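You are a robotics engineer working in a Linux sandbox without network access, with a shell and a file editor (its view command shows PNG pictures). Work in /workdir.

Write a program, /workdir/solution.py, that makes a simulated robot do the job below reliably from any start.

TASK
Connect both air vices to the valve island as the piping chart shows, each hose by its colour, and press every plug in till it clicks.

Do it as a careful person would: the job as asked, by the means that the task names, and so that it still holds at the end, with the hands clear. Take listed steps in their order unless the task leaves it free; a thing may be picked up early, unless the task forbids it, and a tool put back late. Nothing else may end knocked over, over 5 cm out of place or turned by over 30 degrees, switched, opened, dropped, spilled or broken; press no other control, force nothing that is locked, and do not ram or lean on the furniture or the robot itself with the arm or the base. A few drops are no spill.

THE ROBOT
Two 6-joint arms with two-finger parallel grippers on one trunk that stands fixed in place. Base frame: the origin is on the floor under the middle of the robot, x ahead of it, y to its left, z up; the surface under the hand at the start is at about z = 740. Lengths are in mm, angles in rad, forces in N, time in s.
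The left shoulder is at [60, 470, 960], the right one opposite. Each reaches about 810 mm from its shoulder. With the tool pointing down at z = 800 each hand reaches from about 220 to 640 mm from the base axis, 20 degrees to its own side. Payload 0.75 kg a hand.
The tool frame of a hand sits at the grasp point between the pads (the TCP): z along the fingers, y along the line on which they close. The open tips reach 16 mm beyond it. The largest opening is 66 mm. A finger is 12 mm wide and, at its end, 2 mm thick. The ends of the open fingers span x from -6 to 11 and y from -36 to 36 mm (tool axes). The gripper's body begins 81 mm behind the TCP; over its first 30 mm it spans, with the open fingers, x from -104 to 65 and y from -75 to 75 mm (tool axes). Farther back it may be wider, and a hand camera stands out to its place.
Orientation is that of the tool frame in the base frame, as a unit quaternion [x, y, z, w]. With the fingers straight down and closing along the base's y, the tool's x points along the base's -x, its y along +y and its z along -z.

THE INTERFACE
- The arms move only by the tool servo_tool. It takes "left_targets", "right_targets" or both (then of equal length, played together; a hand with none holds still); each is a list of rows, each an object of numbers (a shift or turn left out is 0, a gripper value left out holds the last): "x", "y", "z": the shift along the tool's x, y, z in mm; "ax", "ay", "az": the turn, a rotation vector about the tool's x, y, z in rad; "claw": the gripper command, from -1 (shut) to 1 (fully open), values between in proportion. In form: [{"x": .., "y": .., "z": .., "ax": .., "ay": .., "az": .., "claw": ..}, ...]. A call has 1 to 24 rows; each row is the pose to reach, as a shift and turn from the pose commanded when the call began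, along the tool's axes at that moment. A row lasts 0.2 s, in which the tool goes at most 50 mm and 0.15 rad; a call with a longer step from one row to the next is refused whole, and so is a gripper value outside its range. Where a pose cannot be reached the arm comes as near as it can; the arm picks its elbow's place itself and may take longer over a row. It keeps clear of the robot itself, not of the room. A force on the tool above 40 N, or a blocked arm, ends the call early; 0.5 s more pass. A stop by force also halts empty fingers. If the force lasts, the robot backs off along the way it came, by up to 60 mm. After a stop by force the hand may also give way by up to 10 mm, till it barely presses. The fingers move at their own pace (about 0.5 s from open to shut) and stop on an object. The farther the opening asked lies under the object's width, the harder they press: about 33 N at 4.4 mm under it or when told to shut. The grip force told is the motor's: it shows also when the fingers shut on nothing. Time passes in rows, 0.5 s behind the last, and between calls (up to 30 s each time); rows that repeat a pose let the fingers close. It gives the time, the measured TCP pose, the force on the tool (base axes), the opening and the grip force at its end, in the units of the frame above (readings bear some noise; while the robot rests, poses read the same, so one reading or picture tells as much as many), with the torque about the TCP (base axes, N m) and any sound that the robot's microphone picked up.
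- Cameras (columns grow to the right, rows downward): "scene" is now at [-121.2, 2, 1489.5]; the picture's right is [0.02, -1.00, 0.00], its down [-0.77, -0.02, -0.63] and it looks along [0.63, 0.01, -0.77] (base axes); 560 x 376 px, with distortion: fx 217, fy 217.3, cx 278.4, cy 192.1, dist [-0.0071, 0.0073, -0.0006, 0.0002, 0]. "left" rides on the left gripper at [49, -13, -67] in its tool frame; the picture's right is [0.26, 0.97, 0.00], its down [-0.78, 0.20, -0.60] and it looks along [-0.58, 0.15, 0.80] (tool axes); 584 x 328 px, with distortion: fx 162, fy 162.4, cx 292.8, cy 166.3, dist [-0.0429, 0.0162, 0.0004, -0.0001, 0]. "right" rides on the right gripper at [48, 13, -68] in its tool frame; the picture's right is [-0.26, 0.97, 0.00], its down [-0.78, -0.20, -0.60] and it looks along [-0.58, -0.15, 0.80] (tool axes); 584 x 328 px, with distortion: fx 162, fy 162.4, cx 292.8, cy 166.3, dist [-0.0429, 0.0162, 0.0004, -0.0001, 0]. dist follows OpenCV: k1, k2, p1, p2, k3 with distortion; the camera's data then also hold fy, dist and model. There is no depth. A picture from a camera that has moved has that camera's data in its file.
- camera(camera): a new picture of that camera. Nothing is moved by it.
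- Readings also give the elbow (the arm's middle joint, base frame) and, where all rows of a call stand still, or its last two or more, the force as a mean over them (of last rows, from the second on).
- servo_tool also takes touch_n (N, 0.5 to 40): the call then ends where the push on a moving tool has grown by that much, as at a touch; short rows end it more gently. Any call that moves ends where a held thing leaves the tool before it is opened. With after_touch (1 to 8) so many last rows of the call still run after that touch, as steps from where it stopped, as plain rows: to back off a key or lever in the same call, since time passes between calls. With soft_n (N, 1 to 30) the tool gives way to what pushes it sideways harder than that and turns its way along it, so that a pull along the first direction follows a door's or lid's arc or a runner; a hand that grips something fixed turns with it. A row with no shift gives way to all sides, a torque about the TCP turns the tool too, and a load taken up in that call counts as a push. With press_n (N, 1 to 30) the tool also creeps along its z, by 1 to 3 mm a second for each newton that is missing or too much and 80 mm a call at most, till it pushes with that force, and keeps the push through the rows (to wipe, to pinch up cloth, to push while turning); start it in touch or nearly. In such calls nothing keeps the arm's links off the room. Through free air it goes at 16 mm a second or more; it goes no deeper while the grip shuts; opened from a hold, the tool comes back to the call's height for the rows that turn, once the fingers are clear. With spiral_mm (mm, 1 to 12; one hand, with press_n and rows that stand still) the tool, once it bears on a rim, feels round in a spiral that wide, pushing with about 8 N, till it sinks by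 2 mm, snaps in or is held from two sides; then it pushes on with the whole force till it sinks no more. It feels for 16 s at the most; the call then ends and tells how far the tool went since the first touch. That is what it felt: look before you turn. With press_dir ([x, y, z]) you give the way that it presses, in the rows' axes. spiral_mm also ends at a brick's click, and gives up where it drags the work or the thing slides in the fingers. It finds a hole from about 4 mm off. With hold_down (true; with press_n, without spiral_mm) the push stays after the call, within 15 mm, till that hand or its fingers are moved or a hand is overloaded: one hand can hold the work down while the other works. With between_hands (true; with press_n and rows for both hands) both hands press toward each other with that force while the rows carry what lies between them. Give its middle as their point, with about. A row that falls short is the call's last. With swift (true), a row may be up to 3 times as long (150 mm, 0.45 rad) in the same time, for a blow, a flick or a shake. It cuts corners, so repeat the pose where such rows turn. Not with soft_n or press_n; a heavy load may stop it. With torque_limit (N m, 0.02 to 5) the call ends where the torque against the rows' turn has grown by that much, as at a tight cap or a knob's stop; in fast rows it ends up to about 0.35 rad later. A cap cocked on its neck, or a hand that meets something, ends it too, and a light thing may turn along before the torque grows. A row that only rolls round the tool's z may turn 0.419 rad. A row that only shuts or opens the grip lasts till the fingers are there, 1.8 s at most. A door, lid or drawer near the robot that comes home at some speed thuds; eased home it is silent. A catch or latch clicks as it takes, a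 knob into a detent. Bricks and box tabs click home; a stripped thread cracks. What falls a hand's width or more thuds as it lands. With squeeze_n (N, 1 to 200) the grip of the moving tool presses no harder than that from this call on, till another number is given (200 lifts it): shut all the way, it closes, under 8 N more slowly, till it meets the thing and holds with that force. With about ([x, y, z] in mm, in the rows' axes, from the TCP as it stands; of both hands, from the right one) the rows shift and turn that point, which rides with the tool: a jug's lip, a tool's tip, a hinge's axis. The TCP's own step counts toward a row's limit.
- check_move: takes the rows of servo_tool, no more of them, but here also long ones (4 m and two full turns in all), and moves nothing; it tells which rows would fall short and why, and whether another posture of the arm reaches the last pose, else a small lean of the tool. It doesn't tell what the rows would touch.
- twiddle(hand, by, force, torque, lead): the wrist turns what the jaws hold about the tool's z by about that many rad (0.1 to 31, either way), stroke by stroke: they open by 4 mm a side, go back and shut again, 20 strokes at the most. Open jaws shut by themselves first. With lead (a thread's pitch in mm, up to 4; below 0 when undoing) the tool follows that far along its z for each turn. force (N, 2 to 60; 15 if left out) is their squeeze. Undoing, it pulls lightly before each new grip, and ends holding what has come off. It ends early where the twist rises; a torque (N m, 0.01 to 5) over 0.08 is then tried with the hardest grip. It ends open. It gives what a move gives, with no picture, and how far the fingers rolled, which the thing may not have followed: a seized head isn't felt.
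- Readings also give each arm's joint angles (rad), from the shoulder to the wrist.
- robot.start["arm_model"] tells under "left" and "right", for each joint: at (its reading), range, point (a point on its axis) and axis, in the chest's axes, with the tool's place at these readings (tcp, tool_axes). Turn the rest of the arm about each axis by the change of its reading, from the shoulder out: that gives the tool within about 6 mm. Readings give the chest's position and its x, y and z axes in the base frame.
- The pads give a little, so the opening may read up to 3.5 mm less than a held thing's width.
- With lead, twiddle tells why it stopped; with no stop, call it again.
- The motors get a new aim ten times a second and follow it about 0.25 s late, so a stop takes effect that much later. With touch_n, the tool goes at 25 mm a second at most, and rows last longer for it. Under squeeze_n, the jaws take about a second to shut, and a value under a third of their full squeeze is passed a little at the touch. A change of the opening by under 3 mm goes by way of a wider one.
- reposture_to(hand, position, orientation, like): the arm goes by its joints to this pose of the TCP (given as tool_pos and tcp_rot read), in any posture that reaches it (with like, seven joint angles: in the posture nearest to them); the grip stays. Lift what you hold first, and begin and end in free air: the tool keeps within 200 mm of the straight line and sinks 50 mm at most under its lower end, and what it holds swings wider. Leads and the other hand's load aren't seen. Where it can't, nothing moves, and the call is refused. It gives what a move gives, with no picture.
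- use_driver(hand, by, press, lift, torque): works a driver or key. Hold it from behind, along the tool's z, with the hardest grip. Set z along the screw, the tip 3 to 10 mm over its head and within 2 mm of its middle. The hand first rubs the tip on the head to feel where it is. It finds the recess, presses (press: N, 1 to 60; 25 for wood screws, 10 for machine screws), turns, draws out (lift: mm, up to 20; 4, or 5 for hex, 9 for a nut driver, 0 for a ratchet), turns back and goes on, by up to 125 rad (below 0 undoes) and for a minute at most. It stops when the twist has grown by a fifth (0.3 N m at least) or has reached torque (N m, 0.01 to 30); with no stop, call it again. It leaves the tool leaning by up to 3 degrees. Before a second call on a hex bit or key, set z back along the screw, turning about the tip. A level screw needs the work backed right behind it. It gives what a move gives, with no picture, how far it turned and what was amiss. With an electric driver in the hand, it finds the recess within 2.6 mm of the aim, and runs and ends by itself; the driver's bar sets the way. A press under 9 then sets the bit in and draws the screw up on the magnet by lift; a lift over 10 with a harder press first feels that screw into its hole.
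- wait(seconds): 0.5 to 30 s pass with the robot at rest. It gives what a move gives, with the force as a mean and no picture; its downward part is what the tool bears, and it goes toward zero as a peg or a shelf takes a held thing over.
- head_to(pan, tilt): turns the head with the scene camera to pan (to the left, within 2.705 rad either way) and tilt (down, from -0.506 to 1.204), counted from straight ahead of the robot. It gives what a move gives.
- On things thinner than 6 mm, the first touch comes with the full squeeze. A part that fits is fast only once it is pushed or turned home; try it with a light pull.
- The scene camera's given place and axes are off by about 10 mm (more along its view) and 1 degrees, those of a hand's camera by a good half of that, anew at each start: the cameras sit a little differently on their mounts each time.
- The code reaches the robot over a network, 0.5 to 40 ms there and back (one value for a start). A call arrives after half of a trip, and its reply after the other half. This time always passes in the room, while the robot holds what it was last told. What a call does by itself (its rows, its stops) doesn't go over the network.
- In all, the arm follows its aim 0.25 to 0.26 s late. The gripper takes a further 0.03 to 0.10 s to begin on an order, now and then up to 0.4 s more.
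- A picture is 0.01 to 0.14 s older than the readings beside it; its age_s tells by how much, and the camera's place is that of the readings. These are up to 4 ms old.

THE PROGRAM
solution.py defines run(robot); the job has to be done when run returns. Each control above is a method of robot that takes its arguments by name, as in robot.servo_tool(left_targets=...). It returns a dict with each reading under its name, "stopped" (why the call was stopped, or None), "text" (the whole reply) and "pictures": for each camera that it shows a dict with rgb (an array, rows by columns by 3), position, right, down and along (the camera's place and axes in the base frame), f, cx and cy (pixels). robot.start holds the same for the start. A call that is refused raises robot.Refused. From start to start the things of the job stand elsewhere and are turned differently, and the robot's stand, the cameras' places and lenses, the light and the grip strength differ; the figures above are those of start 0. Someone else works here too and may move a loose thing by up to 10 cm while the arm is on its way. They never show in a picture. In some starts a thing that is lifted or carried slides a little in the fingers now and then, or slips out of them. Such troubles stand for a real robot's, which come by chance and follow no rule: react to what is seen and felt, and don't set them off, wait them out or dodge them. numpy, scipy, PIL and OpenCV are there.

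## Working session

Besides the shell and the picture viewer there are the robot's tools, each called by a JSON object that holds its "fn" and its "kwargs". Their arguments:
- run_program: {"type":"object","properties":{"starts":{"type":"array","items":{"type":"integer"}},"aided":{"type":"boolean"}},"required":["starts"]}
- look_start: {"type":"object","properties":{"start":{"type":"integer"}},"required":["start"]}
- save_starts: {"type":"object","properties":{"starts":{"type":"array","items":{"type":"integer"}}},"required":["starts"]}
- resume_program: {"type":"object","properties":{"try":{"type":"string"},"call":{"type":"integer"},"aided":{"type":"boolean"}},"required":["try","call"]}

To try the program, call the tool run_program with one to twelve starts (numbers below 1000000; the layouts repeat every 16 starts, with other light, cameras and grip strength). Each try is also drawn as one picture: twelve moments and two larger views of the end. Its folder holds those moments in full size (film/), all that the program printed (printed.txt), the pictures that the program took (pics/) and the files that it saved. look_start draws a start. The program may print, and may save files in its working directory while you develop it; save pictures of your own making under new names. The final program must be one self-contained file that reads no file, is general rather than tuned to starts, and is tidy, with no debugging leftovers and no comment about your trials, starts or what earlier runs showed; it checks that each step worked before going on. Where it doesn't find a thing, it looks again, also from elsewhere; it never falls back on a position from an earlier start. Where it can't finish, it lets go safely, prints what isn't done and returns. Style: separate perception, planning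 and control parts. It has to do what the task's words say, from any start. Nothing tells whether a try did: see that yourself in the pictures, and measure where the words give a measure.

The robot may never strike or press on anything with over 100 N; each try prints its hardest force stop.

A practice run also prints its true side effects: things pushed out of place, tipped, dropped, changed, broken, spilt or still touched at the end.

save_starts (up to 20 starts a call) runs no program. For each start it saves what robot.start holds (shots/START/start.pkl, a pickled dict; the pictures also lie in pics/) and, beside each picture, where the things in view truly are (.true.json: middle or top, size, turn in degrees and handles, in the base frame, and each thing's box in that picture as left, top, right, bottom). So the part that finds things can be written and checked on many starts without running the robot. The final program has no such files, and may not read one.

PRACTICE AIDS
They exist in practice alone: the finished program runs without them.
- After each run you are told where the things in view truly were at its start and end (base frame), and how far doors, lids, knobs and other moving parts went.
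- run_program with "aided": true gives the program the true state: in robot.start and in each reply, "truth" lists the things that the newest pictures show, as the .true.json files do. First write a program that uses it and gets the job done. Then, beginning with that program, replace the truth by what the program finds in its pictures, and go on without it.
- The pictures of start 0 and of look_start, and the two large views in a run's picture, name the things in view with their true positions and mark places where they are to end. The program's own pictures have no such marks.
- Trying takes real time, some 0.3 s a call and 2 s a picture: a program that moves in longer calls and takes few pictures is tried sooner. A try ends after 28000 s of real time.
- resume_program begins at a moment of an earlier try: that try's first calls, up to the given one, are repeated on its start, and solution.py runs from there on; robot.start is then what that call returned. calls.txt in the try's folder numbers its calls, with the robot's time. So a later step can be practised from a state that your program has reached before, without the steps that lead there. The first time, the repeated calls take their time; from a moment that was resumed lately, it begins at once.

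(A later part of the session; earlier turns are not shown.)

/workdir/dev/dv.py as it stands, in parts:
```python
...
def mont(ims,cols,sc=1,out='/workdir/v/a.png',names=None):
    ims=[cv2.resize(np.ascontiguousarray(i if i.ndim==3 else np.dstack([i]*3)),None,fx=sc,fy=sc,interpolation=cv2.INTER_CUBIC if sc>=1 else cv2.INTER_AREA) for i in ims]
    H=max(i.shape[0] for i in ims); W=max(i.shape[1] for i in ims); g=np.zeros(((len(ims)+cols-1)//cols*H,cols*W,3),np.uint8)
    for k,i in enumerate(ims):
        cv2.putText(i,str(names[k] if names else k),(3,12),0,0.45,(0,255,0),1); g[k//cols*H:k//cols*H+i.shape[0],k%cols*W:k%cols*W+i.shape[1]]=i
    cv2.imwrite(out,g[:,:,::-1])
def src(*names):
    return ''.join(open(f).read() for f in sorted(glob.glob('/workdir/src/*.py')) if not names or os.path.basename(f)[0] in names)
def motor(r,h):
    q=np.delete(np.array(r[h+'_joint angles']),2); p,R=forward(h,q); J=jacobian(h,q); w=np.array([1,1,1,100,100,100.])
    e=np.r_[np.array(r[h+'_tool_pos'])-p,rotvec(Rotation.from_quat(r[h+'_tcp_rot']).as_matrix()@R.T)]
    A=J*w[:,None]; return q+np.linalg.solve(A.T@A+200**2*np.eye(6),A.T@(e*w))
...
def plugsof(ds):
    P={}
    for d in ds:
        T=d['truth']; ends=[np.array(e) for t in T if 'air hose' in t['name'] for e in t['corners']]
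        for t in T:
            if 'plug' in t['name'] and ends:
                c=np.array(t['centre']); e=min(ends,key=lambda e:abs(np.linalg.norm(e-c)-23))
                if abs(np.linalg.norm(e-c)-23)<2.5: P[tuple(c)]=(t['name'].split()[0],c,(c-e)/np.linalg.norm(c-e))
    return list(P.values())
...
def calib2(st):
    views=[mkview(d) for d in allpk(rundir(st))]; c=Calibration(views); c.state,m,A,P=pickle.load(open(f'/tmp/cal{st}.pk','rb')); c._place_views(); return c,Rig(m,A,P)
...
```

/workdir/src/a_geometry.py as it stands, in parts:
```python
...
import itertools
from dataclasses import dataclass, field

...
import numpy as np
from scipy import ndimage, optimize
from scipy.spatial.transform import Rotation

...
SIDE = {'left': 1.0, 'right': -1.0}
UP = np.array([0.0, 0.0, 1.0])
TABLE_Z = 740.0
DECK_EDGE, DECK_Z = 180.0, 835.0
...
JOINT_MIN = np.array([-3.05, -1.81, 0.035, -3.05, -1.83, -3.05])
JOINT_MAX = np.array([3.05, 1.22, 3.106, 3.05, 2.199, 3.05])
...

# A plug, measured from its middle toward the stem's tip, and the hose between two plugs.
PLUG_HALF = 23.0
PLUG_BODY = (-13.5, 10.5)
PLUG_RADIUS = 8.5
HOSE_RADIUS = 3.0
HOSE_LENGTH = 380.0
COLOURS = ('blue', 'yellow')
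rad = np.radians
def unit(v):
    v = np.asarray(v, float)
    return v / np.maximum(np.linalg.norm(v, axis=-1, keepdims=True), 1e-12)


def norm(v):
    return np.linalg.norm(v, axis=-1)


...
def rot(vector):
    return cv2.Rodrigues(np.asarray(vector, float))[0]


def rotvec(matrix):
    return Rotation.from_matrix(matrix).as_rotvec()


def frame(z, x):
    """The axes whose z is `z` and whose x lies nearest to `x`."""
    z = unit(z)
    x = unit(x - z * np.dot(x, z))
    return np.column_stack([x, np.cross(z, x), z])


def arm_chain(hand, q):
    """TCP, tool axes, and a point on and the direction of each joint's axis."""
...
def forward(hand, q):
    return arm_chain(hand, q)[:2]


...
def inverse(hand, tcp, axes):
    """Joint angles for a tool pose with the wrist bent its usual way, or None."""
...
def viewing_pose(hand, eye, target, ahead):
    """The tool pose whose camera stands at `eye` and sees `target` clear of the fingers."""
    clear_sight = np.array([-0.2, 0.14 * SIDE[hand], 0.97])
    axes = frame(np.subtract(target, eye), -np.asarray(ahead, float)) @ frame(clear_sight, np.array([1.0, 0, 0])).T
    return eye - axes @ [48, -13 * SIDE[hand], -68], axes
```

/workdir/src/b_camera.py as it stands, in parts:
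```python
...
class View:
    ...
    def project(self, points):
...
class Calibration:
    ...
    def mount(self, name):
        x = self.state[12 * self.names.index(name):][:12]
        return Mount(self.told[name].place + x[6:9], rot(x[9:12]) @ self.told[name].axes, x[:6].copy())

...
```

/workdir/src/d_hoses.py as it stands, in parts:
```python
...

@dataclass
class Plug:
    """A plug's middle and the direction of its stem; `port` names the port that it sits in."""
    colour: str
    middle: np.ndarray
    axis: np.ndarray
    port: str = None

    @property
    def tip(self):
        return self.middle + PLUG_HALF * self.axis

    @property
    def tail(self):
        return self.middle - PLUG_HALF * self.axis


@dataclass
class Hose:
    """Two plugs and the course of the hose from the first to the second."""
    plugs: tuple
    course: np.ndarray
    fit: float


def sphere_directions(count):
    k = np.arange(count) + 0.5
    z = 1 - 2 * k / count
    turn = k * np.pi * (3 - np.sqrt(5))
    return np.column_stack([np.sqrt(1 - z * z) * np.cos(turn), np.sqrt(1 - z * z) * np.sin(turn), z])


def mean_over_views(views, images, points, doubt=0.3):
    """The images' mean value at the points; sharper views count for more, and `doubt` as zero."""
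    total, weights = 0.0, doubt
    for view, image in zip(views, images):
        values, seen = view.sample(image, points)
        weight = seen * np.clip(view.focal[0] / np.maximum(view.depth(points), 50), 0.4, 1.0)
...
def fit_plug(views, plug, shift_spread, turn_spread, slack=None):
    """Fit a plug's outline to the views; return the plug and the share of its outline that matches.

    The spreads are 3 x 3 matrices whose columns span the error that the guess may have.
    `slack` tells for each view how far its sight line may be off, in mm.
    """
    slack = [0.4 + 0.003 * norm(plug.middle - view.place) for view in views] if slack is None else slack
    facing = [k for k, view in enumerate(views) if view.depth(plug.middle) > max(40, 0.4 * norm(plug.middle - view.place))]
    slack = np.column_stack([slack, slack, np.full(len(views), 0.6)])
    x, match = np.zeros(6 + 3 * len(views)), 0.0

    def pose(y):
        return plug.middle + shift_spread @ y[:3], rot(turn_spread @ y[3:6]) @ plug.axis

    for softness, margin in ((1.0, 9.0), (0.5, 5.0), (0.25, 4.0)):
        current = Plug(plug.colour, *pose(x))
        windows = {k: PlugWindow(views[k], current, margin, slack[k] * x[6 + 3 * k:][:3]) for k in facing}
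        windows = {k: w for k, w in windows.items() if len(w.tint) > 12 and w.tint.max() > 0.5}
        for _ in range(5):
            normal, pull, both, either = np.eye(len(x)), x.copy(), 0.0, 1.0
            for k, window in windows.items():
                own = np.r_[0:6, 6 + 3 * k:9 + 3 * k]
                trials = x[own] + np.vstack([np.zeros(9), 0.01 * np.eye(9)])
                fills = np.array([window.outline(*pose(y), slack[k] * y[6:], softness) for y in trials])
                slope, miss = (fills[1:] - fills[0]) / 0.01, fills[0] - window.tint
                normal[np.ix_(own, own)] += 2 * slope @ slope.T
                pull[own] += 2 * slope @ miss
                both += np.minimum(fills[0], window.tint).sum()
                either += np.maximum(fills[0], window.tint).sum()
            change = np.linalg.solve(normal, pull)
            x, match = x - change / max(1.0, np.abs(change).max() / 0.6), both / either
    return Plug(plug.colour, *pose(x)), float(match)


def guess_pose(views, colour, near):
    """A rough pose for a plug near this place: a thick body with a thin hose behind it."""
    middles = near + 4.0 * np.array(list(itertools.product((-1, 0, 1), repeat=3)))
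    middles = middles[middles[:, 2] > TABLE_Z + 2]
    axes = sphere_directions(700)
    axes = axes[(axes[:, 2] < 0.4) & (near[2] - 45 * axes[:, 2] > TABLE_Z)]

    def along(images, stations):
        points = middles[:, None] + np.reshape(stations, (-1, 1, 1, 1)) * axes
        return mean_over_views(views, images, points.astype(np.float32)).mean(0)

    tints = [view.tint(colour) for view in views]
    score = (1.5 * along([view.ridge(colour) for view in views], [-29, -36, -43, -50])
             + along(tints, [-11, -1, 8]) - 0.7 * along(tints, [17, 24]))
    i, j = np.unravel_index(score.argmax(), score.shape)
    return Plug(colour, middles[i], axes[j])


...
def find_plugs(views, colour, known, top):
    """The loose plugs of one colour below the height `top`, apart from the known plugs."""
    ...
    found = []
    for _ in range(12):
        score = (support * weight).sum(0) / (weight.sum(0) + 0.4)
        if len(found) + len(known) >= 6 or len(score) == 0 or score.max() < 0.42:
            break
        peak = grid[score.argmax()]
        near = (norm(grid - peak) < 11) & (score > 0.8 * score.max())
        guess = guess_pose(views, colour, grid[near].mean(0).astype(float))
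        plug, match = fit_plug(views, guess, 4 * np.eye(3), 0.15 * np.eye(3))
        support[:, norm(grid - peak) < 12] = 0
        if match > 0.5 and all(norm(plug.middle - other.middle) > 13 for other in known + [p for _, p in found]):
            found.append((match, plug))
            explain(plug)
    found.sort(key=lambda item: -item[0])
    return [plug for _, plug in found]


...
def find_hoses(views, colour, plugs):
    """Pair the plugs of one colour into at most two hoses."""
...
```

```bash
cd /workdir; cat > src/e_clearance.py <<'E'


# ======================================================================================
# Planning: what the arms must keep clear of
# ======================================================================================

# Low and high corners of the rig's parts in its own axes: the island and the chart, then a vice.
ISLAND_BLOCKS = [((-48, -124, 0), (80, 124, 9)), ((-40, -105, 0), (70, 105, 42)), ((16, -105, 0), (72, 105, 68)),
                 ((-15, -137, 0), (60, 137, 45)), ((90, -420, 0), (400, 420, 270))]
VICE_BLOCKS = [((-57, 162, 0), (57, 413, 13)), ((-29, 186, 0), (29, 302, 62)), ((-39, 328, 0), (39, 411, 64))]
RIG_BLOCKS = np.array(ISLAND_BLOCKS + VICE_BLOCKS + [(np.multiply(high, (1, -1, 1)), np.multiply(low, (1, -1, 1)))
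                                                     for low, high in VICE_BLOCKS], float)

# Balls that fill a finger (y counted from its pad) and the left gripper's body: x, y, z, radius.
FINGER_BALLS = np.array([(-4.5, 2, 15, 2), (5.5, 2, 15, 2), (-3, 3.6, 9, 3.6), (5, 3.6, 9, 3.6), (1.5, 5.7, 1, 6.5),
                         (2, 8.4, -9, 8.5), (2.7, 12, -22, 11), (4, 17, -40, 15), (0, 18, -62, 18)])
BODY_BALLS = np.array([(-6, y, -94, 26) for y in (-44, -22, 0, 22, 44)]
                      + [(-86, 0, -114, 27), (-50, 0, -112, 21), (47, -13, -72, 20)]
                      + [(0, 0, z, 36) for z in (-130, -165, -200)], float)


def hand_balls(hand, opening, held=None):
    """Balls that fill the hand, and the plug that it holds, in tool axes."""
    finger = FINGER_BALLS + [0, opening / 2, 0, 0]
    plug = np.zeros((0, 4)) if held is None else plug_balls(held)
    return np.vstack([finger, finger * [1, -1, 1, 1], BODY_BALLS * [1, SIDE[hand], 1, 1], plug])


def plug_balls(plug):
    return np.array([np.r_[plug.middle + along * plug.axis, radius]
                     for along, radius in ((19, 4), (4, 9), (-7, 9), (-19, 4))])


def hose_balls(course):
    points = np.vstack([course, (course[1:] + course[:-1]) / 2])
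    return np.column_stack([points, np.full(len(points), HOSE_RADIUS)])


def gap_between(balls, others):
    """For each set of balls, the narrowest gap to the other balls."""
    if len(others) == 0:
        return np.full(len(balls), np.inf)
    a, b = balls[..., :3], others[:, :3]
    square = np.sum(a * a, -1)[..., None] + np.sum(b * b, -1) - 2 * a @ b.T
    return (np.sqrt(np.maximum(square, 0)) - others[:, 3] - balls[..., 3:]).min((1, 2))


class Obstacles:
    """The firm things (table, deck, rig, seated plugs) and the yielding ones (hoses, loose plugs).

    The plug `wanted` and the hose's end behind it, and the port `aimed_at`, are left out.
    """

    def __init__(self, bench, wanted=None, aimed_at=None, carried=None):
        self.rig = bench.rig
        firm = [[np.r_[mouth - depth * UP, 11]] for name, mouth in bench.rig.ports.items() if name != aimed_at
                for depth in (9, 20)]
        yielding = [np.zeros((0, 4))]
        for plug in bench.plugs:
            if plug is not wanted:
                (firm if plug.port else yielding).append(plug_balls(plug))
        for hose in bench.hoses:
            if hose is not carried:
                balls = hose_balls(hose.course)
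                own_end = any(plug is wanted for plug in hose.plugs)
                yielding.append(balls[norm(balls[:, :3] - wanted.middle) > 110] if own_end else balls)
        self.firm, self.yielding = np.vstack(firm), np.vstack(yielding)

    def gaps(self, hand, path, balls):
        """For each posture of a path, the arm's gap to firm things and to yielding ones.

        The fingertips and a held plug may touch the table, so they are not measured against it.
        """
        placed = []
        for q in path:
            tcp, axes, joints, _ = arm_chain(hand, q)
            forearm = joints[3] + np.linspace(0.13, 0.8, 6)[:, None] * (joints[2] - joints[3])
            placed.append(np.column_stack([np.vstack([tcp + balls[:, :3] @ axes.T, forearm]),
                                           np.r_[balls[:, 3], np.full(6, 32.0)]]))
        placed = np.array(placed)
        centres, radii = placed[..., :3], placed[..., 3]
        local = ((centres - self.rig.middle) @ self.rig.axes)[:, :, None]
        beyond = np.abs(local - RIG_BLOCKS.mean(1)) - np.abs(RIG_BLOCKS[:, 1] - RIG_BLOCKS[:, 0]) / 2
        blocks = (norm(np.maximum(beyond, 0)) + np.minimum(beyond.max(-1), 0)).min(2)
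        deck = np.hypot(np.maximum(centres[..., 0] - DECK_EDGE, 0), np.maximum(centres[..., 2] - DECK_Z, 0))
        table = np.where(radii > 10, centres[..., 2] - TABLE_Z, np.inf)
        firm = (np.minimum(np.minimum(blocks, deck), table) - radii).min(1)
        return np.minimum(firm, gap_between(placed, self.firm)), gap_between(placed, self.yielding)
E
cat > /tmp/x.py <<'E'
exec(open('/workdir/dev/dv.py').read()); exec(src('a','b','c','d','e'))
ims=[]
for st in (2,5,9):
    c,rig=calib2(st); v=c.views[0]; r=v.d['reading']
    for h in SIDE:
        q=motor(r,h)+c.mount(h).offsets; p,R=forward(h,q); B=hand_balls(h,66); P=p+B[:,:3]@R.T
        uv=v.project(P); cc=uv.mean(0); k=4; M=np.array([[k,0,260-k*cc[0]],[0,k,260-k*cc[1]]])
        im=cv2.warpAffine(np.clip(v.rgb*1.8,0,255).astype(np.uint8),M,(520,520),flags=cv2.INTER_CUBIC)
        for u,b,pp in zip(uv*k+M[:,2],B,P): cv2.circle(im,tuple(np.round(u).astype(int)),int(b[3]*k*v.focal[0]/v.depth(pp)),(255,0,0),1)
        ims.append(im)
mont(ims,3)
E
python3 /tmp/x.py; ls runs/009_start2
```

```text
a2.pkl
a2.png
a3.pkl
a3.png
b0.pkl
b0.png
b1.pkl
b1.png
c0.pkl
c0.png
c1.pkl
c1.png
c2.pkl
c2.png
c4.pkl
c4.png
c5.pkl
c5.png
calls.txt
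d11.pkl
d11.png
d14.pkl
d14.png
d5.pkl
d5.png
d8.pkl
d8.png
f12.pkl
f12.png
f16.pkl
f16.png
f20.pkl
f20.png
f24.pkl
f24.png
f28.pkl
f28.png
f4.pkl
f4.png
f8.pkl
f8.png
film
film.png
g0.pkl
g0.png
pics
printed.txt
solution.py
```

View /workdir/v/a.png

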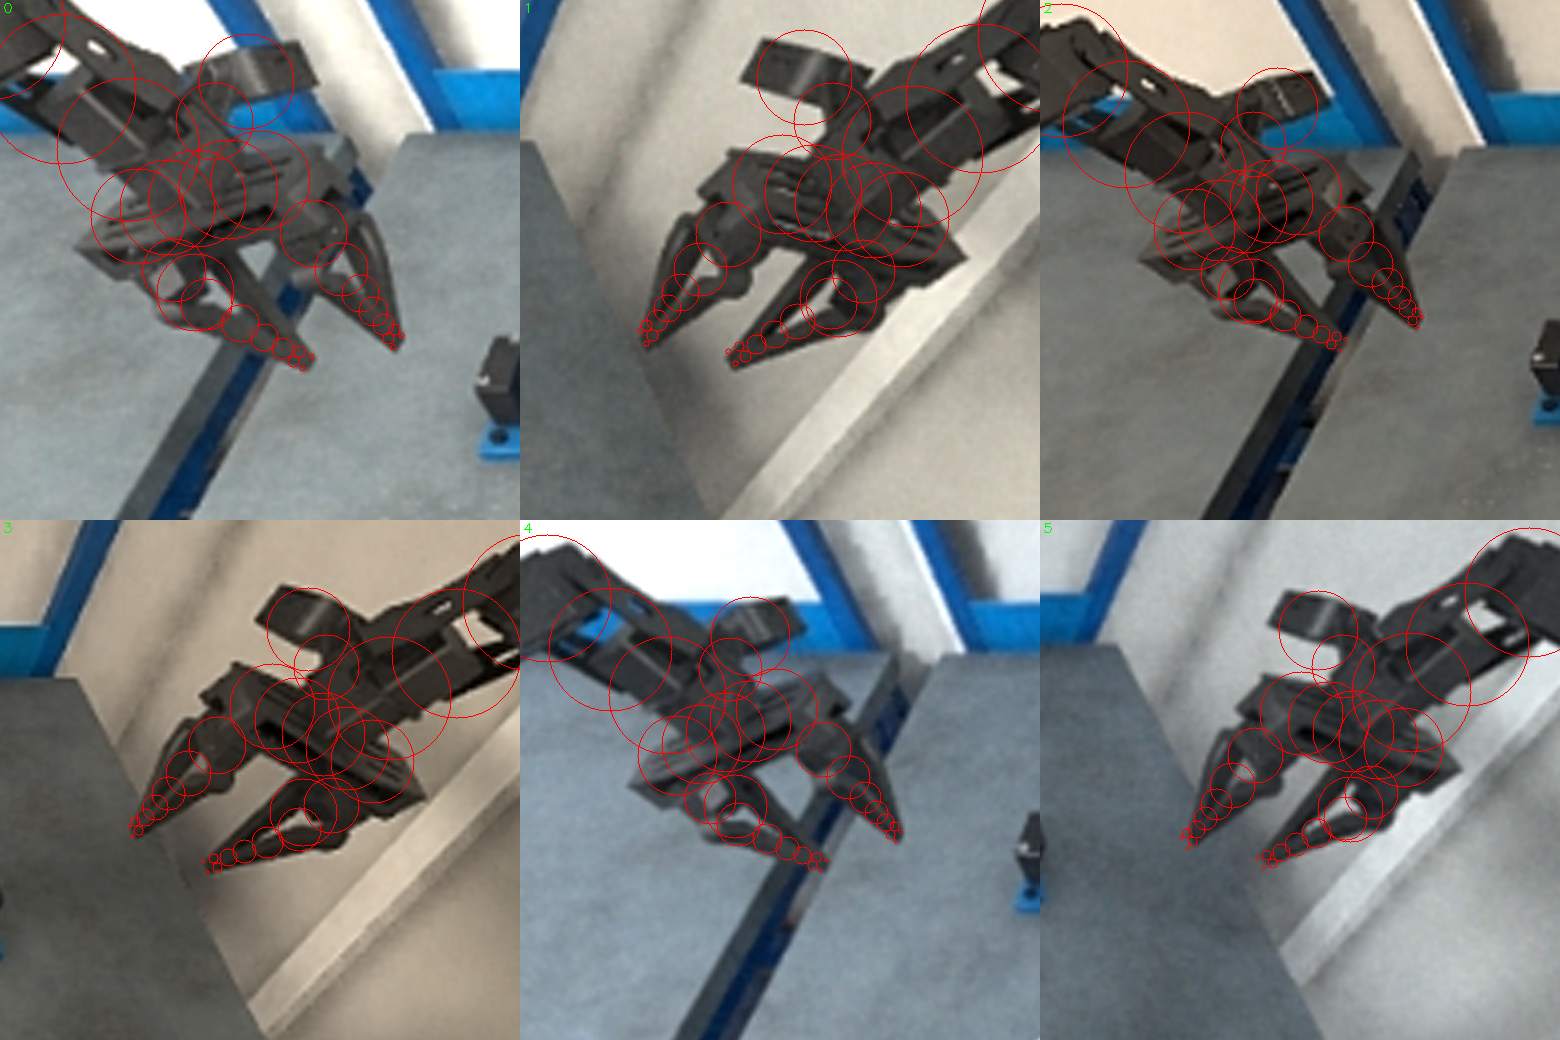

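```bash
cd /workdir; python3 - <<'E'
import re
s=open('src/e_clearance.py').read()
s=s.replace("(2.7, 12, -22, 11), (4, 17, -40, 15), (0, 18, -62, 18)])","(3, 12.5, -22, 12), (4, 18, -40, 17), (6, 18, -60, 21)])")
s=s.replace("[(-6, y, -94, 26) for y in (-44, -22, 0, 22, 44)]","[(-3, y, -94, 26) for y in (-56, -28, 0, 28, 56)]").replace("(-86, 0, -114, 27)","(-86, 0, -118, 28)")
open('src/e_clearance.py','w').write(s)
E
cat > /tmp/x.py <<'E'
exec(open('/workdir/dev/dv.py').read())
ims=[cv2.imread(f'/workdir/runs/009_start2/{n}.png')[:,:,::-1] for n in ('a2','a3','c0','c1','c4','f28')]
mont(ims,2,1.3)
E
python3 /tmp/x.py
```

```text
(no output)
```

View /workdir/v/a.png

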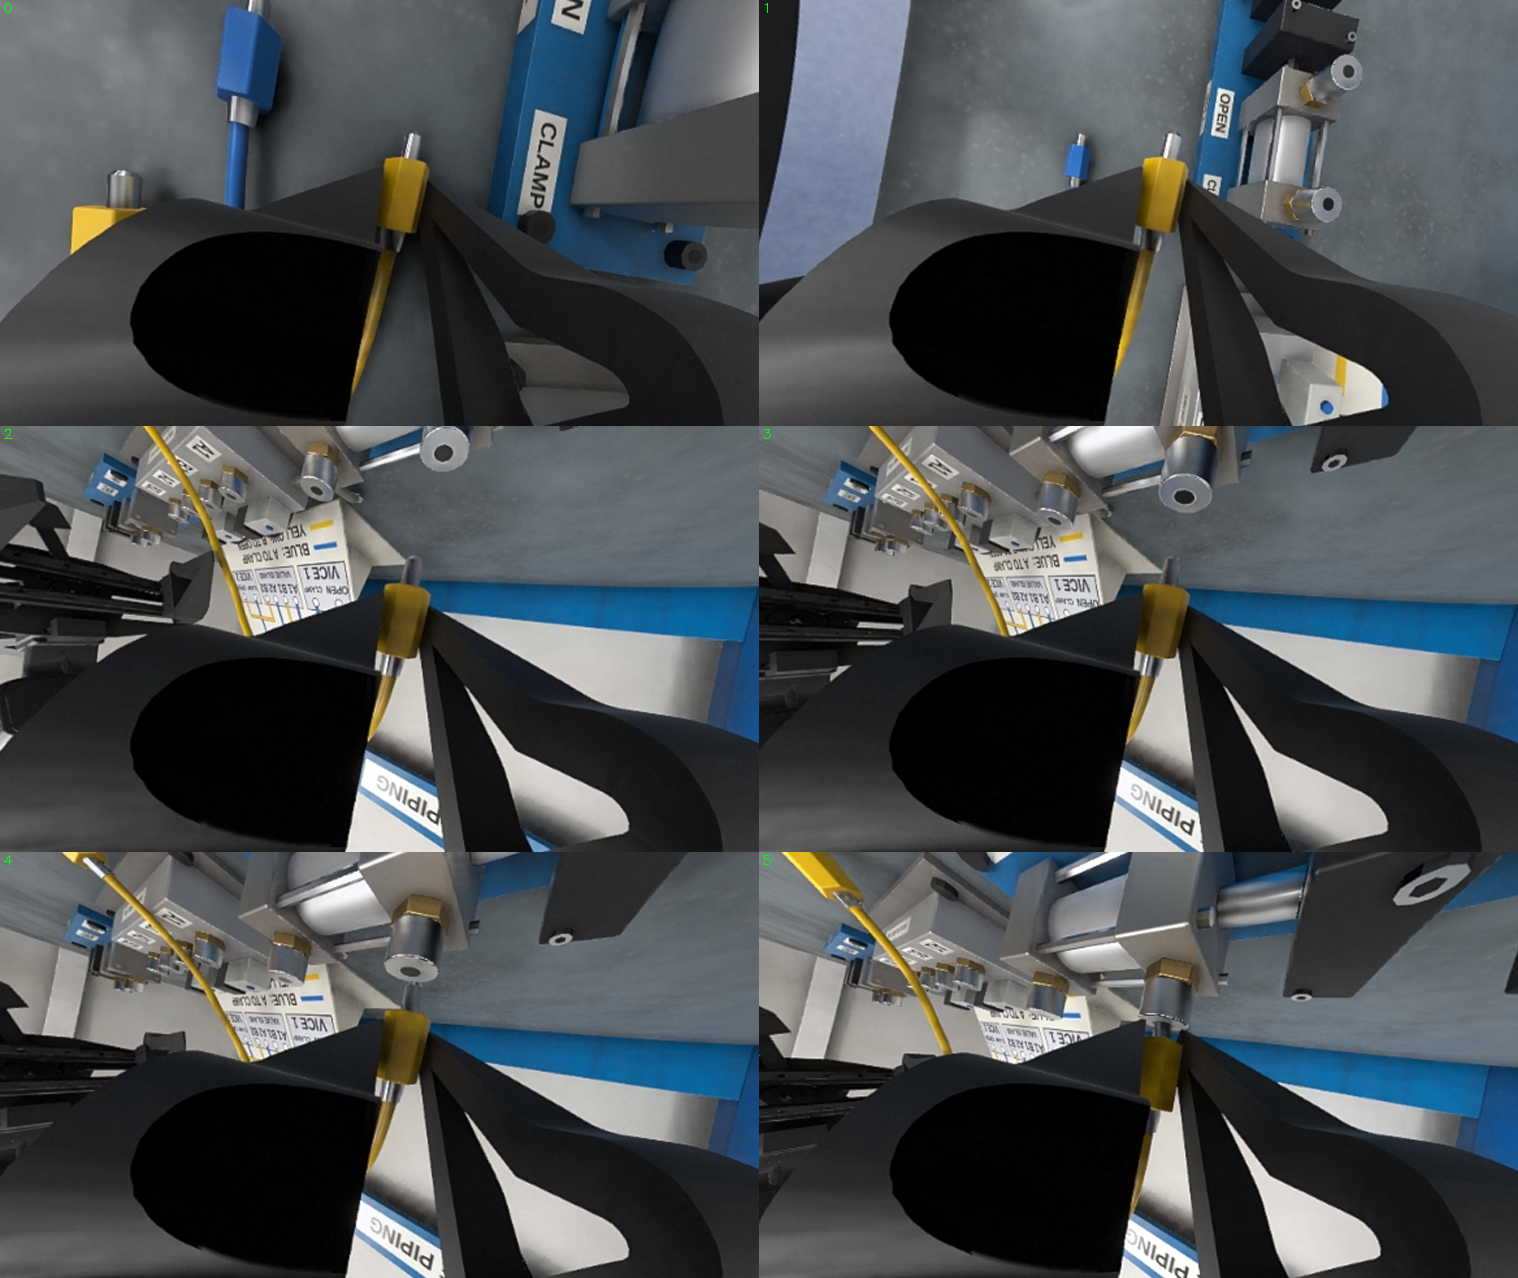

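```bash
cd /workdir; cat > src/f_motion.py <<'E'


# ======================================================================================
# Planning: postures and paths
# ======================================================================================

# Where the left hand's camera looks from: eye, target, and the side that the fingers hide.
PARK = ((300, 430, 1080), (380, 350, 750), (1, 0, 0))
SURVEY = (PARK, ((270, 300, 970), (290, 300, 748), (1, 0, 0)), ((400, 380, 950), (530, 350, 800), (1, 0, 0.5)),
          ((470, 430, 950), (520, 270, 790), (0.5, -1, 0.5)), ((380, 200, 980), (400, 260, 748), (0, -1, 0)),
          ((470, 250, 980), (540, 230, 800), (1, 0.4, 0)), ((370, 190, 930), (540, 260, 800), (0, 0, 1)),
          ((410, 100, 940), (540, 110, 790), (0, 0, 1)), ((450, 40, 970), (540, -20, 800), (1, -0.5, 0)),
          ((300, 60, 970), (320, 0, 748), (1, -0.3, 0)), ((380, 130, 980), (380, 60, 748), (0.3, 1, 0)),
          ((350, 120, 1080), (600, 50, 830), (0, 0, 1)))
LOOKOUTS = (PARK, ((250, 290, 1030), (270, 270, 748), (1, 0, 0)), ((270, 60, 1040), (310, 40, 748), (1, 0, 0)),
            ((260, 170, 1070), (450, 170, 760), (1, 0, 0)))


def lookout(hand, view):
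    """The posture for one of the views above, mirrored for the right hand."""
    return inverse(hand, *viewing_pose(hand, *np.multiply(view, (1.0, SIDE[hand], 1.0))))


def shortfall(value, wanted):
    return max(0.0, 1 - value / wanted)


def strain(q):
    """How ill a posture suits fine work: a straight wrist or elbow. Infinite if it can't be used."""
    if q is None or q[4] < 0.3 or q[2] < 0.42 or np.any(q < JOINT_MIN + 0.1) or np.any(q > JOINT_MAX - 0.1):
        return np.inf
    return shortfall(q[4] - 0.3, 0.3) + shortfall(q[2] - 0.42, 0.35)


def crowding(obstacles, hand, path, balls, room):
    """The cost of having less than `room` along a path. Infinite if it hits something firm."""
    firm, yielding = (gaps.min() for gaps in obstacles.gaps(hand, path, balls))
    return np.inf if firm < 0.5 else 3 * shortfall(firm, room) + min(shortfall(yielding, room), 1.5)


def subdivide(hand, path, shift, turn):
    """Postures along a path of joint-linear legs, at most `shift` and `turn` apart."""
    steps = []
    for start, end in zip(path, path[1:]):
        poses = [forward(hand, q) for q in np.linspace(start, end, 5)]
        need = max(max(norm(a[0] - b[0]) / shift, norm(rotvec(a[1].T @ b[1])) / turn) for a, b in zip(poses, poses[1:]))
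        steps += list(np.linspace(start, end, int(4 * need) + 2)[1:])
    return steps


def glide(hand, poses):
    """Postures that take the tool straight from pose to pose, or None if the arm can't follow."""
    path = [inverse(hand, *poses[0])]
    for (start, first), (end, last) in zip(poses, poses[1:]):
        turn = rotvec(last @ first.T)
        count = int(max(norm(end - start) / 22, norm(turn) / 0.08)) + 1
        path += [inverse(hand, start + share * (end - start), rot(share * turn) @ first)
                 for share in np.arange(1, count + 1) / count]
    if any(q is None or q[4] < 0.2 or q[2] < 0.35 or np.any(q > JOINT_MAX - 0.06) or np.any(q < JOINT_MIN + 0.06)
           for q in path):
        return None
    return path if np.abs(np.diff(path, axis=0)).max() < 0.5 else None


def route(hand, start, goal, obstacles, opening):
    """The clearest of a few ways from one posture to another for an empty hand."""
    park = lookout(hand, PARK)

    def ways_out(q):
        tcp, axes = forward(hand, q)
        shifts = ((0, 0, max(1000 - tcp[2], 30)), (min(330 - tcp[0], -30), 0, max(950 - tcp[2], 30)), -90 * axes[:, 2])
        vias = [inverse(hand, tcp + shift, axes) for shift in shifts]
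        return [[]] + [[via] for via in vias if via is not None and via[4] > 0.2 and np.abs(via - q).max() < 1.3]

    def cost(way):
        path = subdivide(hand, way, 35, 0.25)
        firm, yielding = obstacles.gaps(hand, path, hand_balls(hand, opening))
        return (len(path) + 30 * np.sum(np.maximum(1 - firm / 25, 0) ** 2) + 300 * np.sum(firm < 0)
                + 6 * np.sum(np.clip(1 - yielding / 25, 0, 2)))

    ways = [[start] + out + back + [goal] for out in ways_out(start) for back in ways_out(goal)]
    return min(ways + [[start, park, goal]], key=cost)[1:]
E
cat > src/g_steps.py <<'E'


# ======================================================================================
# Planning: grips, insertions and the next step
# ======================================================================================

# The fingers lean toward the stem, so that the hose passes the gripper and the camera sees the port.
LEAN_COSTS = {rad(35): 0.0, rad(25): 0.4, rad(15): 1.0}
OPENING = 34.0
RELEASE_OPENING = 30.0
STAND_OFF = 70.0
HOVER = 40.0
# With one plug upright, the hose arches over and its other plug stands about this far away.
ARCH_SPAN = 270.0


@dataclass
class Grip:
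    """A hand's pose round a plug; `side` points from the plug toward the hand's camera."""
    hand: str
    lean: float
    side: np.ndarray
    tcp: np.ndarray
    axes: np.ndarray
    held: Plug
    on_table: bool
    cost: float = 0.0

    @property
    def lift(self):
        """The way by which the open hand comes and the plug leaves."""
        way = UP + 0.3 * self.side
        return unit(way - self.axes[:, 1] * (way @ self.axes[:, 1]))

    def pose(self, away=0.0):
        return self.tcp + away * self.lift, self.axes


@dataclass
class Step:
    """One plug to be taken and pressed into one port."""
    hose: Hose
    plug: Plug
    port: str
    grip: Grip
    heading: float
    cost: float

    @property
    def far_plug(self):
        return self.hose.plugs[self.hose.plugs[0] is self.plug]


def held_plug(colour, lean, reach):
    """Where a plug lies in tool axes when the fingertips pass its axis by `reach` and stop short of the stem."""
    axis, side = np.array([np.cos(lean), 0, np.sin(lean)]), np.array([np.sin(lean), 0, -np.cos(lean)])
    return Plug(colour, (axis @ (7.5, 0, 17) - 7.3) * axis + (side @ (-6.5, 0, 17) + reach) * side, axis)


def grip_round(hand, plug, lean, side):
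    """The grip from this side, as deep as the table allows; None if that is too shallow."""
    axes = frame(plug.axis * np.sin(lean) - side * np.cos(lean), plug.axis)
    tips = np.array([[x, y, 17] for x in (-6.5, 7.5) for y in (-OPENING / 2 - 2, OPENING / 2 + 2)])
    lowest = plug.middle[2] + ((tips - held_plug(plug.colour, lean, 0).middle) @ axes[2]).min()
    room = (lowest - TABLE_Z) / max(side[2], 1e-3)
    if room < 6.5:
        return None
    held = held_plug(plug.colour, lean, min(room, 11.0))
    return Grip(hand, lean, side, plug.middle - axes @ held.middle, axes, held, room < 11)


def grips_for(hand, plug, obstacles, leans=LEAN_COSTS):
    """The usable grips of one hand on a plug."""
    top = frame(plug.axis, UP + (-0.01, 0, 0))[:, 0]
    grips = []
    for roll, lean in itertools.product(rad(np.arange(-165, 181, 15)), leans):
        side = rot(roll * plug.axis) @ top
        grip = grip_round(hand, plug, lean, side) if side[2] > -0.2 else None
        if grip is None:
            continue
        path = [inverse(hand, *grip.pose(away)) for away in (0, 25, STAND_OFF)]
        grip.cost = LEAN_COSTS[lean] + 1.5 * (top[2] - side[2]) + max(map(strain, path))
        if np.isfinite(grip.cost):
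            grip.cost += (crowding(obstacles, hand, path, hand_balls(hand, OPENING), 10)
                          + 2 * crowding(obstacles, hand, path[:1], hand_balls(hand, 20), 4))
        if np.isfinite(grip.cost):
            grips.append(grip)
    return grips


def side_view(grip, plug, obstacles):
    """A posture from which the camera sees the plug at an angle to the grip's own line of sight."""
    options = []
    for roll, away in itertools.product(rad([-45, 45, -30, 30, 0]), (70, 110)):
        turn = rot(roll * plug.axis)
        q = inverse(grip.hand, plug.middle + turn @ (grip.tcp - plug.middle + away * grip.side), turn @ grip.axes)
        if np.isfinite(strain(q)):
            options.append((crowding(obstacles, grip.hand, [q], hand_balls(grip.hand, 66), 25) + 0.3 * strain(q)
                            - 2 * abs(roll) + away / 200, q))
    cost, q = min(options, key=lambda option: option[0], default=(np.inf, None))
    return q if np.isfinite(cost) else inverse(grip.hand, *grip.pose(STAND_OFF))


def port_pose(held, mouth, heading, height, back=0.0):
    """The tool pose that holds a plug upright with its tip `height` over a port and `back` before it."""
    ahead = np.array([np.cos(heading), np.sin(heading), 0])
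    axes = frame(-UP, ahead) @ frame(held.axis, np.array([0, 0, 1.0])).T
    return mouth + height * UP - back * ahead - axes @ held.tip, axes


def headings_for(hand, held, mouth, obstacles):
    """The cost of each usable direction from which a hand can bring a held plug to a port."""
    costs = {}
    for heading in rad(np.arange(-70, 71, 5)):
        path = [inverse(hand, *port_pose(held, mouth, heading, height, back))
                for height, back in ((-STEM_DEPTH, 0), (HOVER, 0), (HOVER, 45), (HOVER, 90))]
        cost = 0.3 * abs(heading) + max(map(strain, path))
        if np.isfinite(cost):
            cost += crowding(obstacles, hand, path, hand_balls(hand, RELEASE_OPENING), 12)
        if np.isfinite(cost):
            costs[heading] = cost
    return costs


def turning_cost(axes, held, mouth, heading, far_end):
    """The cost of turning a plug from its grip to the port, and of a hose that then runs over the hand."""
    turn = norm(rotvec(port_pose(held, mouth, heading, 0)[1] @ axes.T))
    overhead = -unit((far_end - mouth)[:2]) @ (np.cos(heading), np.sin(heading))
    return 0.5 * turn + 1.5 * max(overhead - 0.4, 0)


def carry_path(hand, start, held, mouth, heading, far_plug, obstacles):
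    """A path from the lifted pose to the hover over a port; None if there is none.

    A free hose is first drawn along in front of the rig, so that its far plug trails clear of it.
    """
    ends = [port_pose(held, mouth, heading, HOVER, 90), port_pose(held, mouth, heading, HOVER)]
    tcp, axes = port_pose(held, mouth, heading, HOVER + 20)
    vias = [[(tcp - depth * obstacles.rig.axes[:, 0] + rise * UP, axes)] for rise in (0, 60) for depth in (160, 110)]
    options = []
    for rank, via in enumerate([[]] + vias if far_plug.port else vias + [[]]):
        path = glide(hand, [start] + via + ends)
        if path is None:
            continue
        cost = 0.2 * rank + crowding(obstacles, hand, path, hand_balls(hand, 17, held), 15)
        span = max(norm(forward(hand, q)[0] - far_plug.middle) for q in path)
        if far_plug.port and span > max(340, norm(start[0] - far_plug.middle) + 10):
            continue
        options.append((cost, path))
    cost, path = min(options, key=lambda option: option[0], default=(np.inf, None))
    return path if np.isfinite(cost) else None


def trailing_plug(plug, mouth, rig):
    """Where a hose's far plug will come to stand when the near one is brought to a port."""
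    place = plug.middle[:2]
    for lead in (mouth[:2] - 160 * rig.axes[:2, 0], mouth[:2]):
        place = lead + (place - lead) * min(1.0, ARCH_SPAN / norm(place - lead))
    return Plug(plug.colour, np.r_[place, TABLE_Z + 18], unit(np.r_[unit(place - mouth[:2]), -1]))


class Planner:
    """Chooses the next step on a bench as it was last seen."""

    def __init__(self, bench, setbacks):
        self.bench, self.setbacks = bench, setbacks
        self._headings = {}

    def headings(self, grip, port):
        key = (grip.hand, grip.lean, port)
        if key not in self._headings:
            self._headings[key] = headings_for(grip.hand, held_plug(None, grip.lean, 9), self.bench.rig.ports[port],
                                               Obstacles(self.bench, aimed_at=port))
        return self._headings[key]

    def options(self, hose, plug, grips, port, far_end):
        """The best step into this port for each grip."""
        mouth = self.bench.rig.ports[port]
        for grip in grips:
            costs = {heading: cost + turning_cost(grip.axes, grip.held, mouth, heading, far_end)
                     for heading, cost in self.headings(grip, port).items()}
            for heading in sorted(costs, key=costs.get)[:9:4]:
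                yield Step(hose, plug, port, grip, heading, grip.cost + costs[heading])

    def grips(self, plug, obstacles):
        grips = [grip for hand in SIDE for grip in grips_for(hand, plug, obstacles)]
        for grip in grips:
            grip.cost += sum(1.5 if hand == grip.hand else 0.7 for hand, place in self.setbacks
                             if norm(place - plug.middle) < 25)
        return grips

    def second_steps(self, hose, plug, anchor):
        """Steps that finish a hose with one plug seated."""
        grips = self.grips(plug, Obstacles(self.bench, wanted=plug))
        return list(self.options(hose, plug, grips, self.bench.partner(anchor.port), anchor.middle))

    def first_steps(self, hose, plug, far_plug):
        """Steps that begin a hose, each with the likely cost of finishing it."""
        rig, steps = self.bench.rig, []
        grips = self.grips(plug, Obstacles(self.bench, wanted=plug))
        for port in self.bench.open_ports(plug.colour):
            mouth, partner = rig.ports[port], self.bench.partner(port)
            foot = trailing_plug(far_plug, mouth, rig)
            span = foot.middle[:2] - mouth[:2]
            swing = np.arccos(np.clip(unit(span) @ unit(rig.ports[partner] - mouth)[:2], -1, 1))
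            firsts = list(self.options(hose, plug, grips, port, foot.middle)) if swing < 2.0 else []
            if firsts:
                seconds = self.options(hose, foot, self.grips(foot, Obstacles(self.bench, firm_only=True)), partner, mouth)
                outlook = (min([step.cost for step in seconds] + [8.0]) + 0.5 * swing
                           + 10 * shortfall(norm(span), ARCH_SPAN - 20))
                steps += [replace(step, cost=step.cost + outlook) for step in firsts]
        return steps

    def steps(self):
        """All possible steps, the best first. A hose that is begun is finished before the next."""
        finishing, beginning = [], []
        for hose in self.bench.hoses:
            for plug, other in (hose.plugs, hose.plugs[::-1]):
                if plug.port is None and other.port:
                    finishing += self.second_steps(hose, plug, other)
                elif plug.port is None:
                    beginning += self.first_steps(hose, plug, other)
        return sorted(finishing, key=lambda step: step.cost) + self.shared_out(beginning)

    def shared_out(self, steps):
        """Order first steps so that the other hose of a colour also keeps a good pair of ports."""
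        best = {}
        for step in steps:
            key = (id(step.hose), step.plug.colour, frozenset((step.port, self.bench.partner(step.port))))
            best[key] = min(best.get(key, np.inf), step.cost)

        def total(step):
            rest = [(step.port in pair, cost) for (hose, colour, pair), cost in best.items()
                    if colour == step.plug.colour and hose != id(step.hose)]
            left = min([cost for taken, cost in rest if not taken] + [20.0])
            regret = left - min([cost for _, cost in rest] + [left])
            behind = self.bench.rig.middle[0] - step.hose.course[:, 0].mean()
            return step.cost + regret + behind / 60

        return sorted(steps, key=total)

    def next_step(self):
        """The best step for which the plug can also be carried to its port; None if there is none."""
        for step in self.steps()[:80]:
            obstacles = Obstacles(self.bench, step.plug, step.port, step.hose)
            if carry_path(step.grip.hand, step.grip.pose(STAND_OFF), step.grip.held, self.bench.rig.ports[step.port],
                          step.heading, step.far_plug, obstacles) is not None:
                return step
        return None
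E
python3 - <<'E'
s=open('/workdir/src/a_geometry.py').read()
s=s.replace("from dataclasses import dataclass, field","from dataclasses import dataclass, field, replace").replace("from scipy import ndimage, optimize\n","")
s=s.replace("PLUG_RADIUS = 8.5\n","PLUG_RADIUS = 8.5\nSTEM_DEPTH = 11.0\n")
s=s.replace("# A plug, measured","""# The piping chart: the two ports and the colour of each hose.
PIPING = (('OPEN 1', 'B1', 'yellow'), ('CLAMP 1', 'A1', 'blue'), ('CLAMP 2', 'A2', 'blue'), ('OPEN 2', 'B2', 'yellow'))

# A plug, measured""")
open('/workdir/src/a_geometry.py','w').write(s)
s=open('/workdir/src/e_clearance.py').read()
s=s.replace("aimed_at=None, carried=None):","aimed_at=None, carried=None, firm_only=False):")
s=s.replace("self.firm, self.yielding = np.vstack(firm), np.vstack(yielding)","self.firm, self.yielding = np.vstack(firm), np.vstack(yielding[:1] if firm_only else yielding)")
open('/workdir/src/e_clearance.py','w').write(s)
s=open('/workdir/src/d_hoses.py').read()
s=s.replace('''    """Fit a plug's outline to the views; return the plug and the share of its outline that matches.

''','''    """Fit a plug's outline to the views; return it and how well it matches, in all and in the last view.

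''')
s=s.replace("x, match = np.zeros(6 + 3 * len(views)), 0.0","x = np.zeros(6 + 3 * len(views))")
s=s.replace("normal, pull, both, either = np.eye(len(x)), x.copy(), 0.0, 1.0","normal, pull, both, either = np.eye(len(x)), x.copy(), np.zeros(len(views)), np.full(len(views), 0.1)")
s=s.replace("""                both += np.minimum(fills[0], window.tint).sum()
                either += np.maximum(fills[0], window.tint).sum()""","""                both[k] += np.minimum(fills[0], window.tint).sum()
                either[k] += np.maximum(fills[0], window.tint).sum()""")
s=s.replace("x, match = x - change / max(1.0, np.abs(change).max() / 0.6), both / either","x = x - change / max(1.0, np.abs(change).max() / 0.6)")
s=s.replace("return Plug(plug.colour, *pose(x)), float(match)","return Plug(plug.colour, *pose(x)), both.sum() / either.sum(), both[-1] / either[-1]")
s=s.replace("plug, match = fit_plug(views, guess,","plug, match, _ = fit_plug(views, guess,")
s=s.replace("found.append((match, plug))","found.append((match, laid_down(plug)))")
s=s.replace('''def guess_pose(views''','''def laid_down(plug):
    """The plug as it must lie, given that the table bears it."""
    if plug.middle[2] < TABLE_Z + 13 and abs(plug.axis[2]) < 0.2:
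        return Plug(plug.colour, np.r_[plug.middle[:2], TABLE_Z + 8], unit(plug.axis * (1, 1, 0)))
    return Plug(plug.colour, plug.middle + max(TABLE_Z + 8 - plug.middle[2], 0) * UP, plug.axis)


def guess_pose(views''')
s+='''

@dataclass
class Bench:
    """The rig with its piping chart, and the plugs and hoses as they were last seen."""
    rig: Rig
    piping: tuple
    plugs: list
    hoses: list

    def partner(self, port):
        return next(b if a == port else a for a, b, _ in self.piping if port in (a, b))

    def open_ports(self, colour):
        """The ports of those connections of a colour that are not begun."""
        taken = {plug.port for plug in self.plugs}
        return [port for *pair, own in self.piping if own == colour and not taken & set(pair) for port in pair]


def seated_plug(rig, port, colour):
    return Plug(colour, rig.ports[port] + (PLUG_HALF - STEM_DEPTH) * UP, -UP, port)


def see_bench(views, rig, piping, filled):
    """Find the loose plugs and all hoses, given which ports are filled."""
    bench = Bench(rig, piping, [], [])
    for colour in COLOURS:
        pairs = [[seated_plug(rig, port, colour) for port in pair if port in filled]
                 for *pair, own in piping if own == colour]
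        seated = sum(pairs, [])
        loose = find_plugs(views, colour, seated, 860) if len(seated) < 4 else []
        hoses = find_hoses(views, colour, [pair[0] for pair in pairs if len(pair) == 1] + loose)
        hoses = sorted(hoses, key=lambda hose: -hose.fit)[:sum(len(pair) < 2 for pair in pairs)]
        bench.plugs += seated + [plug for hose in hoses for plug in hose.plugs if plug.port is None]
        bench.hoses += hoses + [hose for pair in pairs if len(pair) == 2 for hose in find_hoses(views, colour, pair)]
    return bench
'''
open('/workdir/src/d_hoses.py','w').write(s)
E
cat > dev/p1.py <<'E'
exec(open('/workdir/dev/dv.py').read()); exec(src('a','b','c','d','e','f','g'))
def truebench(st):
    c,rig=calib2(st); hs={}
    for v in c.views:
        for t in v.d['truth']:
            if 'air hose' in t['name']:
                C=np.array(t['corners']); a=C[C[:,1].argmax()]; b=C[C[:,1].argmin()]; hs[tuple(np.round(a))]=(t['name'].split()[0],a,b)
    H=[]
    for n,a,b in hs.values():
        d=unit((a-b)*(1,1,0)); H.append(Hose((Plug(n,np.r_[(a+23*d)[:2],748],d),Plug(n,np.r_[(b-23*d)[:2],748],-d)),np.linspace(a,b,39)-(0,0,4),1))
    return Bench(rig,PIPING,[p for h in H for p in h.plugs],H)
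if __name__=='__main__':
  for h in SIDE: print([np.degrees(lookout(h,v)).round() for v in LOOKOUTS])
  for st in map(int,sys.argv[1:]):
    b=truebench(st); o=[]; t0=time.time()
    for k in range(8):
        s=Planner(b,[]).next_step()
        if s is None: o.append('NONE'); break
        o.append(f"{s.port.replace(' ','')[0]+s.port[-1]}:{s.grip.hand[0]}{np.degrees(s.grip.lean):.0f}({s.plug.middle[0]:.0f},{s.plug.middle[1]:.0f})h{np.degrees(s.heading):.0f}c{s.cost:.1f}")
        new=seated_plug(b.rig,s.port,s.plug.colour); far=s.far_plug
        f2=far if far.port else trailing_plug(far,b.rig.ports[s.port],b.rig)
        t=np.linspace(0,1,39)[:,None]; P=[new.tail,new.tail+200*UP,f2.tail-f2.axis*180,f2.tail]
        course=(1-t)**3*P[0]+3*t*(1-t)**2*P[1]+3*t*t*(1-t)*P[2]+t**3*P[3]
        b.hoses=[h for h in b.hoses if h is not s.hose]+[Hose((new,f2),course,1)]; b.plugs=[p for h in b.hoses for p in h.plugs]
    print(st,round(time.time()-t0),' '.join(o))
E
python3 dev/p1.py 0 1 2 6 9 11
```

```text
[array([ -4., -13., 116.,  22.,  78.,  -9.]), array([ 29.,  -9., 122.,  15.,  68.,  23.]), array([54., 21., 80., 11., 72., 52.]), array([ 53.,  -4., 104., -12.,  61.,  56.])]
[array([ -4., -13., 116.,  22.,  78.,  -9.]), array([ 29.,  -9., 122.,  15.,  68.,  23.]), array([54., 21., 80., 11., 72., 52.]), array([ 53.,  -4., 104., -12.,  61.,  56.])]
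0 6 O2:r25(412,-265)h0c2.5 B2:l35(408,25)h0c2.4 C1:l35(304,381)h-55c2.2 A1:l35(391,24)h0c2.3 O1:l35(313,253)h-45c2.2 B1:l35(350,129)h0c0.8 NONE
1 8 O1:l35(385,160)h-55c3.1 B1:l35(399,52)h0c0.8 O2:r35(347,-285)h55c2.2 B2:r35(354,-58)h-15c1.5 C2:r35(302,-194)h0c2.2 A2:r35(384,41)h0c2.3 C1:l35(309,349)h0c2.7 A1:l35(330,19)h0c2.2
2 7 O1:l35(408,245)h-45c2.2 B1:l35(384,111)h0c0.9 O2:r35(325,-215)h60c2.3 B2:r35(361,6)h-15c1.8 C2:r35(277,-137)h5c2.2 A2:l35(373,95)h0c2.4 NONE
6 7 A1:l35(425,-2)h0c2.3 C1:l35(467,422)h-70c1.6 O2:r25(447,-132)h55c2.6 B2:l35(418,50)h-10c2.1 O1:l35(347,259)h-40c2.3 B1:l35(404,181)h0c0.8 C2:r25(310,-43)h10c2.8 A2:l35(391,109)h0c2.3
9 7 C1:l35(444,300)h-60c2.3 A1:l35(433,-28)h0c2.4 O1:l35(450,180)h-55c2.2 B1:l35(438,50)h0c0.9 O2:r35(419,-351)h55c2.2 B2:r35(401,-56)h-20c1.6 C2:r35(275,-80)h0c2.5 A2:r35(402,24)h0c2.3
11 6 C2:r35(388,-245)h50c2.4 A2:r35(385,-63)h0c2.4 O1:l15(331,27)h-10c3.2 B1:r35(362,-39)h0c0.8 B2:r35(409,57)h0c4.4 O2:r35(428,-368)h-20c1.1 C1:l35(281,240)h-5c2.6 A1:l35(318,-84)h0c2.3
```

```bash
cd /workdir; cat > /tmp/x.py <<'E'
exec(open('/workdir/dev/dv.py').read()); exec(src('a','b','c'))
ims=[]
for st,ks in ((5,(5,11,17)),(3,(2,5,23))):
    c,rig=calib2(st)
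    for k in ks:
        v=c.views[k]; im=np.clip(255*(v.rgb/255.)**0.55,0,255).astype(np.uint8); im=cv2.resize(im,None,fx=1.35,fy=1.35)
        for (x,z),col in (((180,835),(255,0,0)),((180,740),(0,255,0)),((140,835),(255,255,0))):
            P=np.c_[np.full(60,x),np.linspace(-500,500,60),np.full(60,z)]; P=P[v.depth(P)>0.4*norm(P-v.place)]
            for u in v.project(P)*1.35: cv2.circle(im,tuple(np.round(u).astype(int)),1,col,-1)
        ims.append(im); print(v.place)
mont(ims,2)
E
python3 /tmp/x.py
```

```text
[375.09 205.56 971.46]
[381.8  129.11 954.88]
[ 368.94 -198.9   971.31]
[272.59 290.77 965.38]
[374.6  198.78 965.56]
[ 388.83 -129.76  962.98]
```

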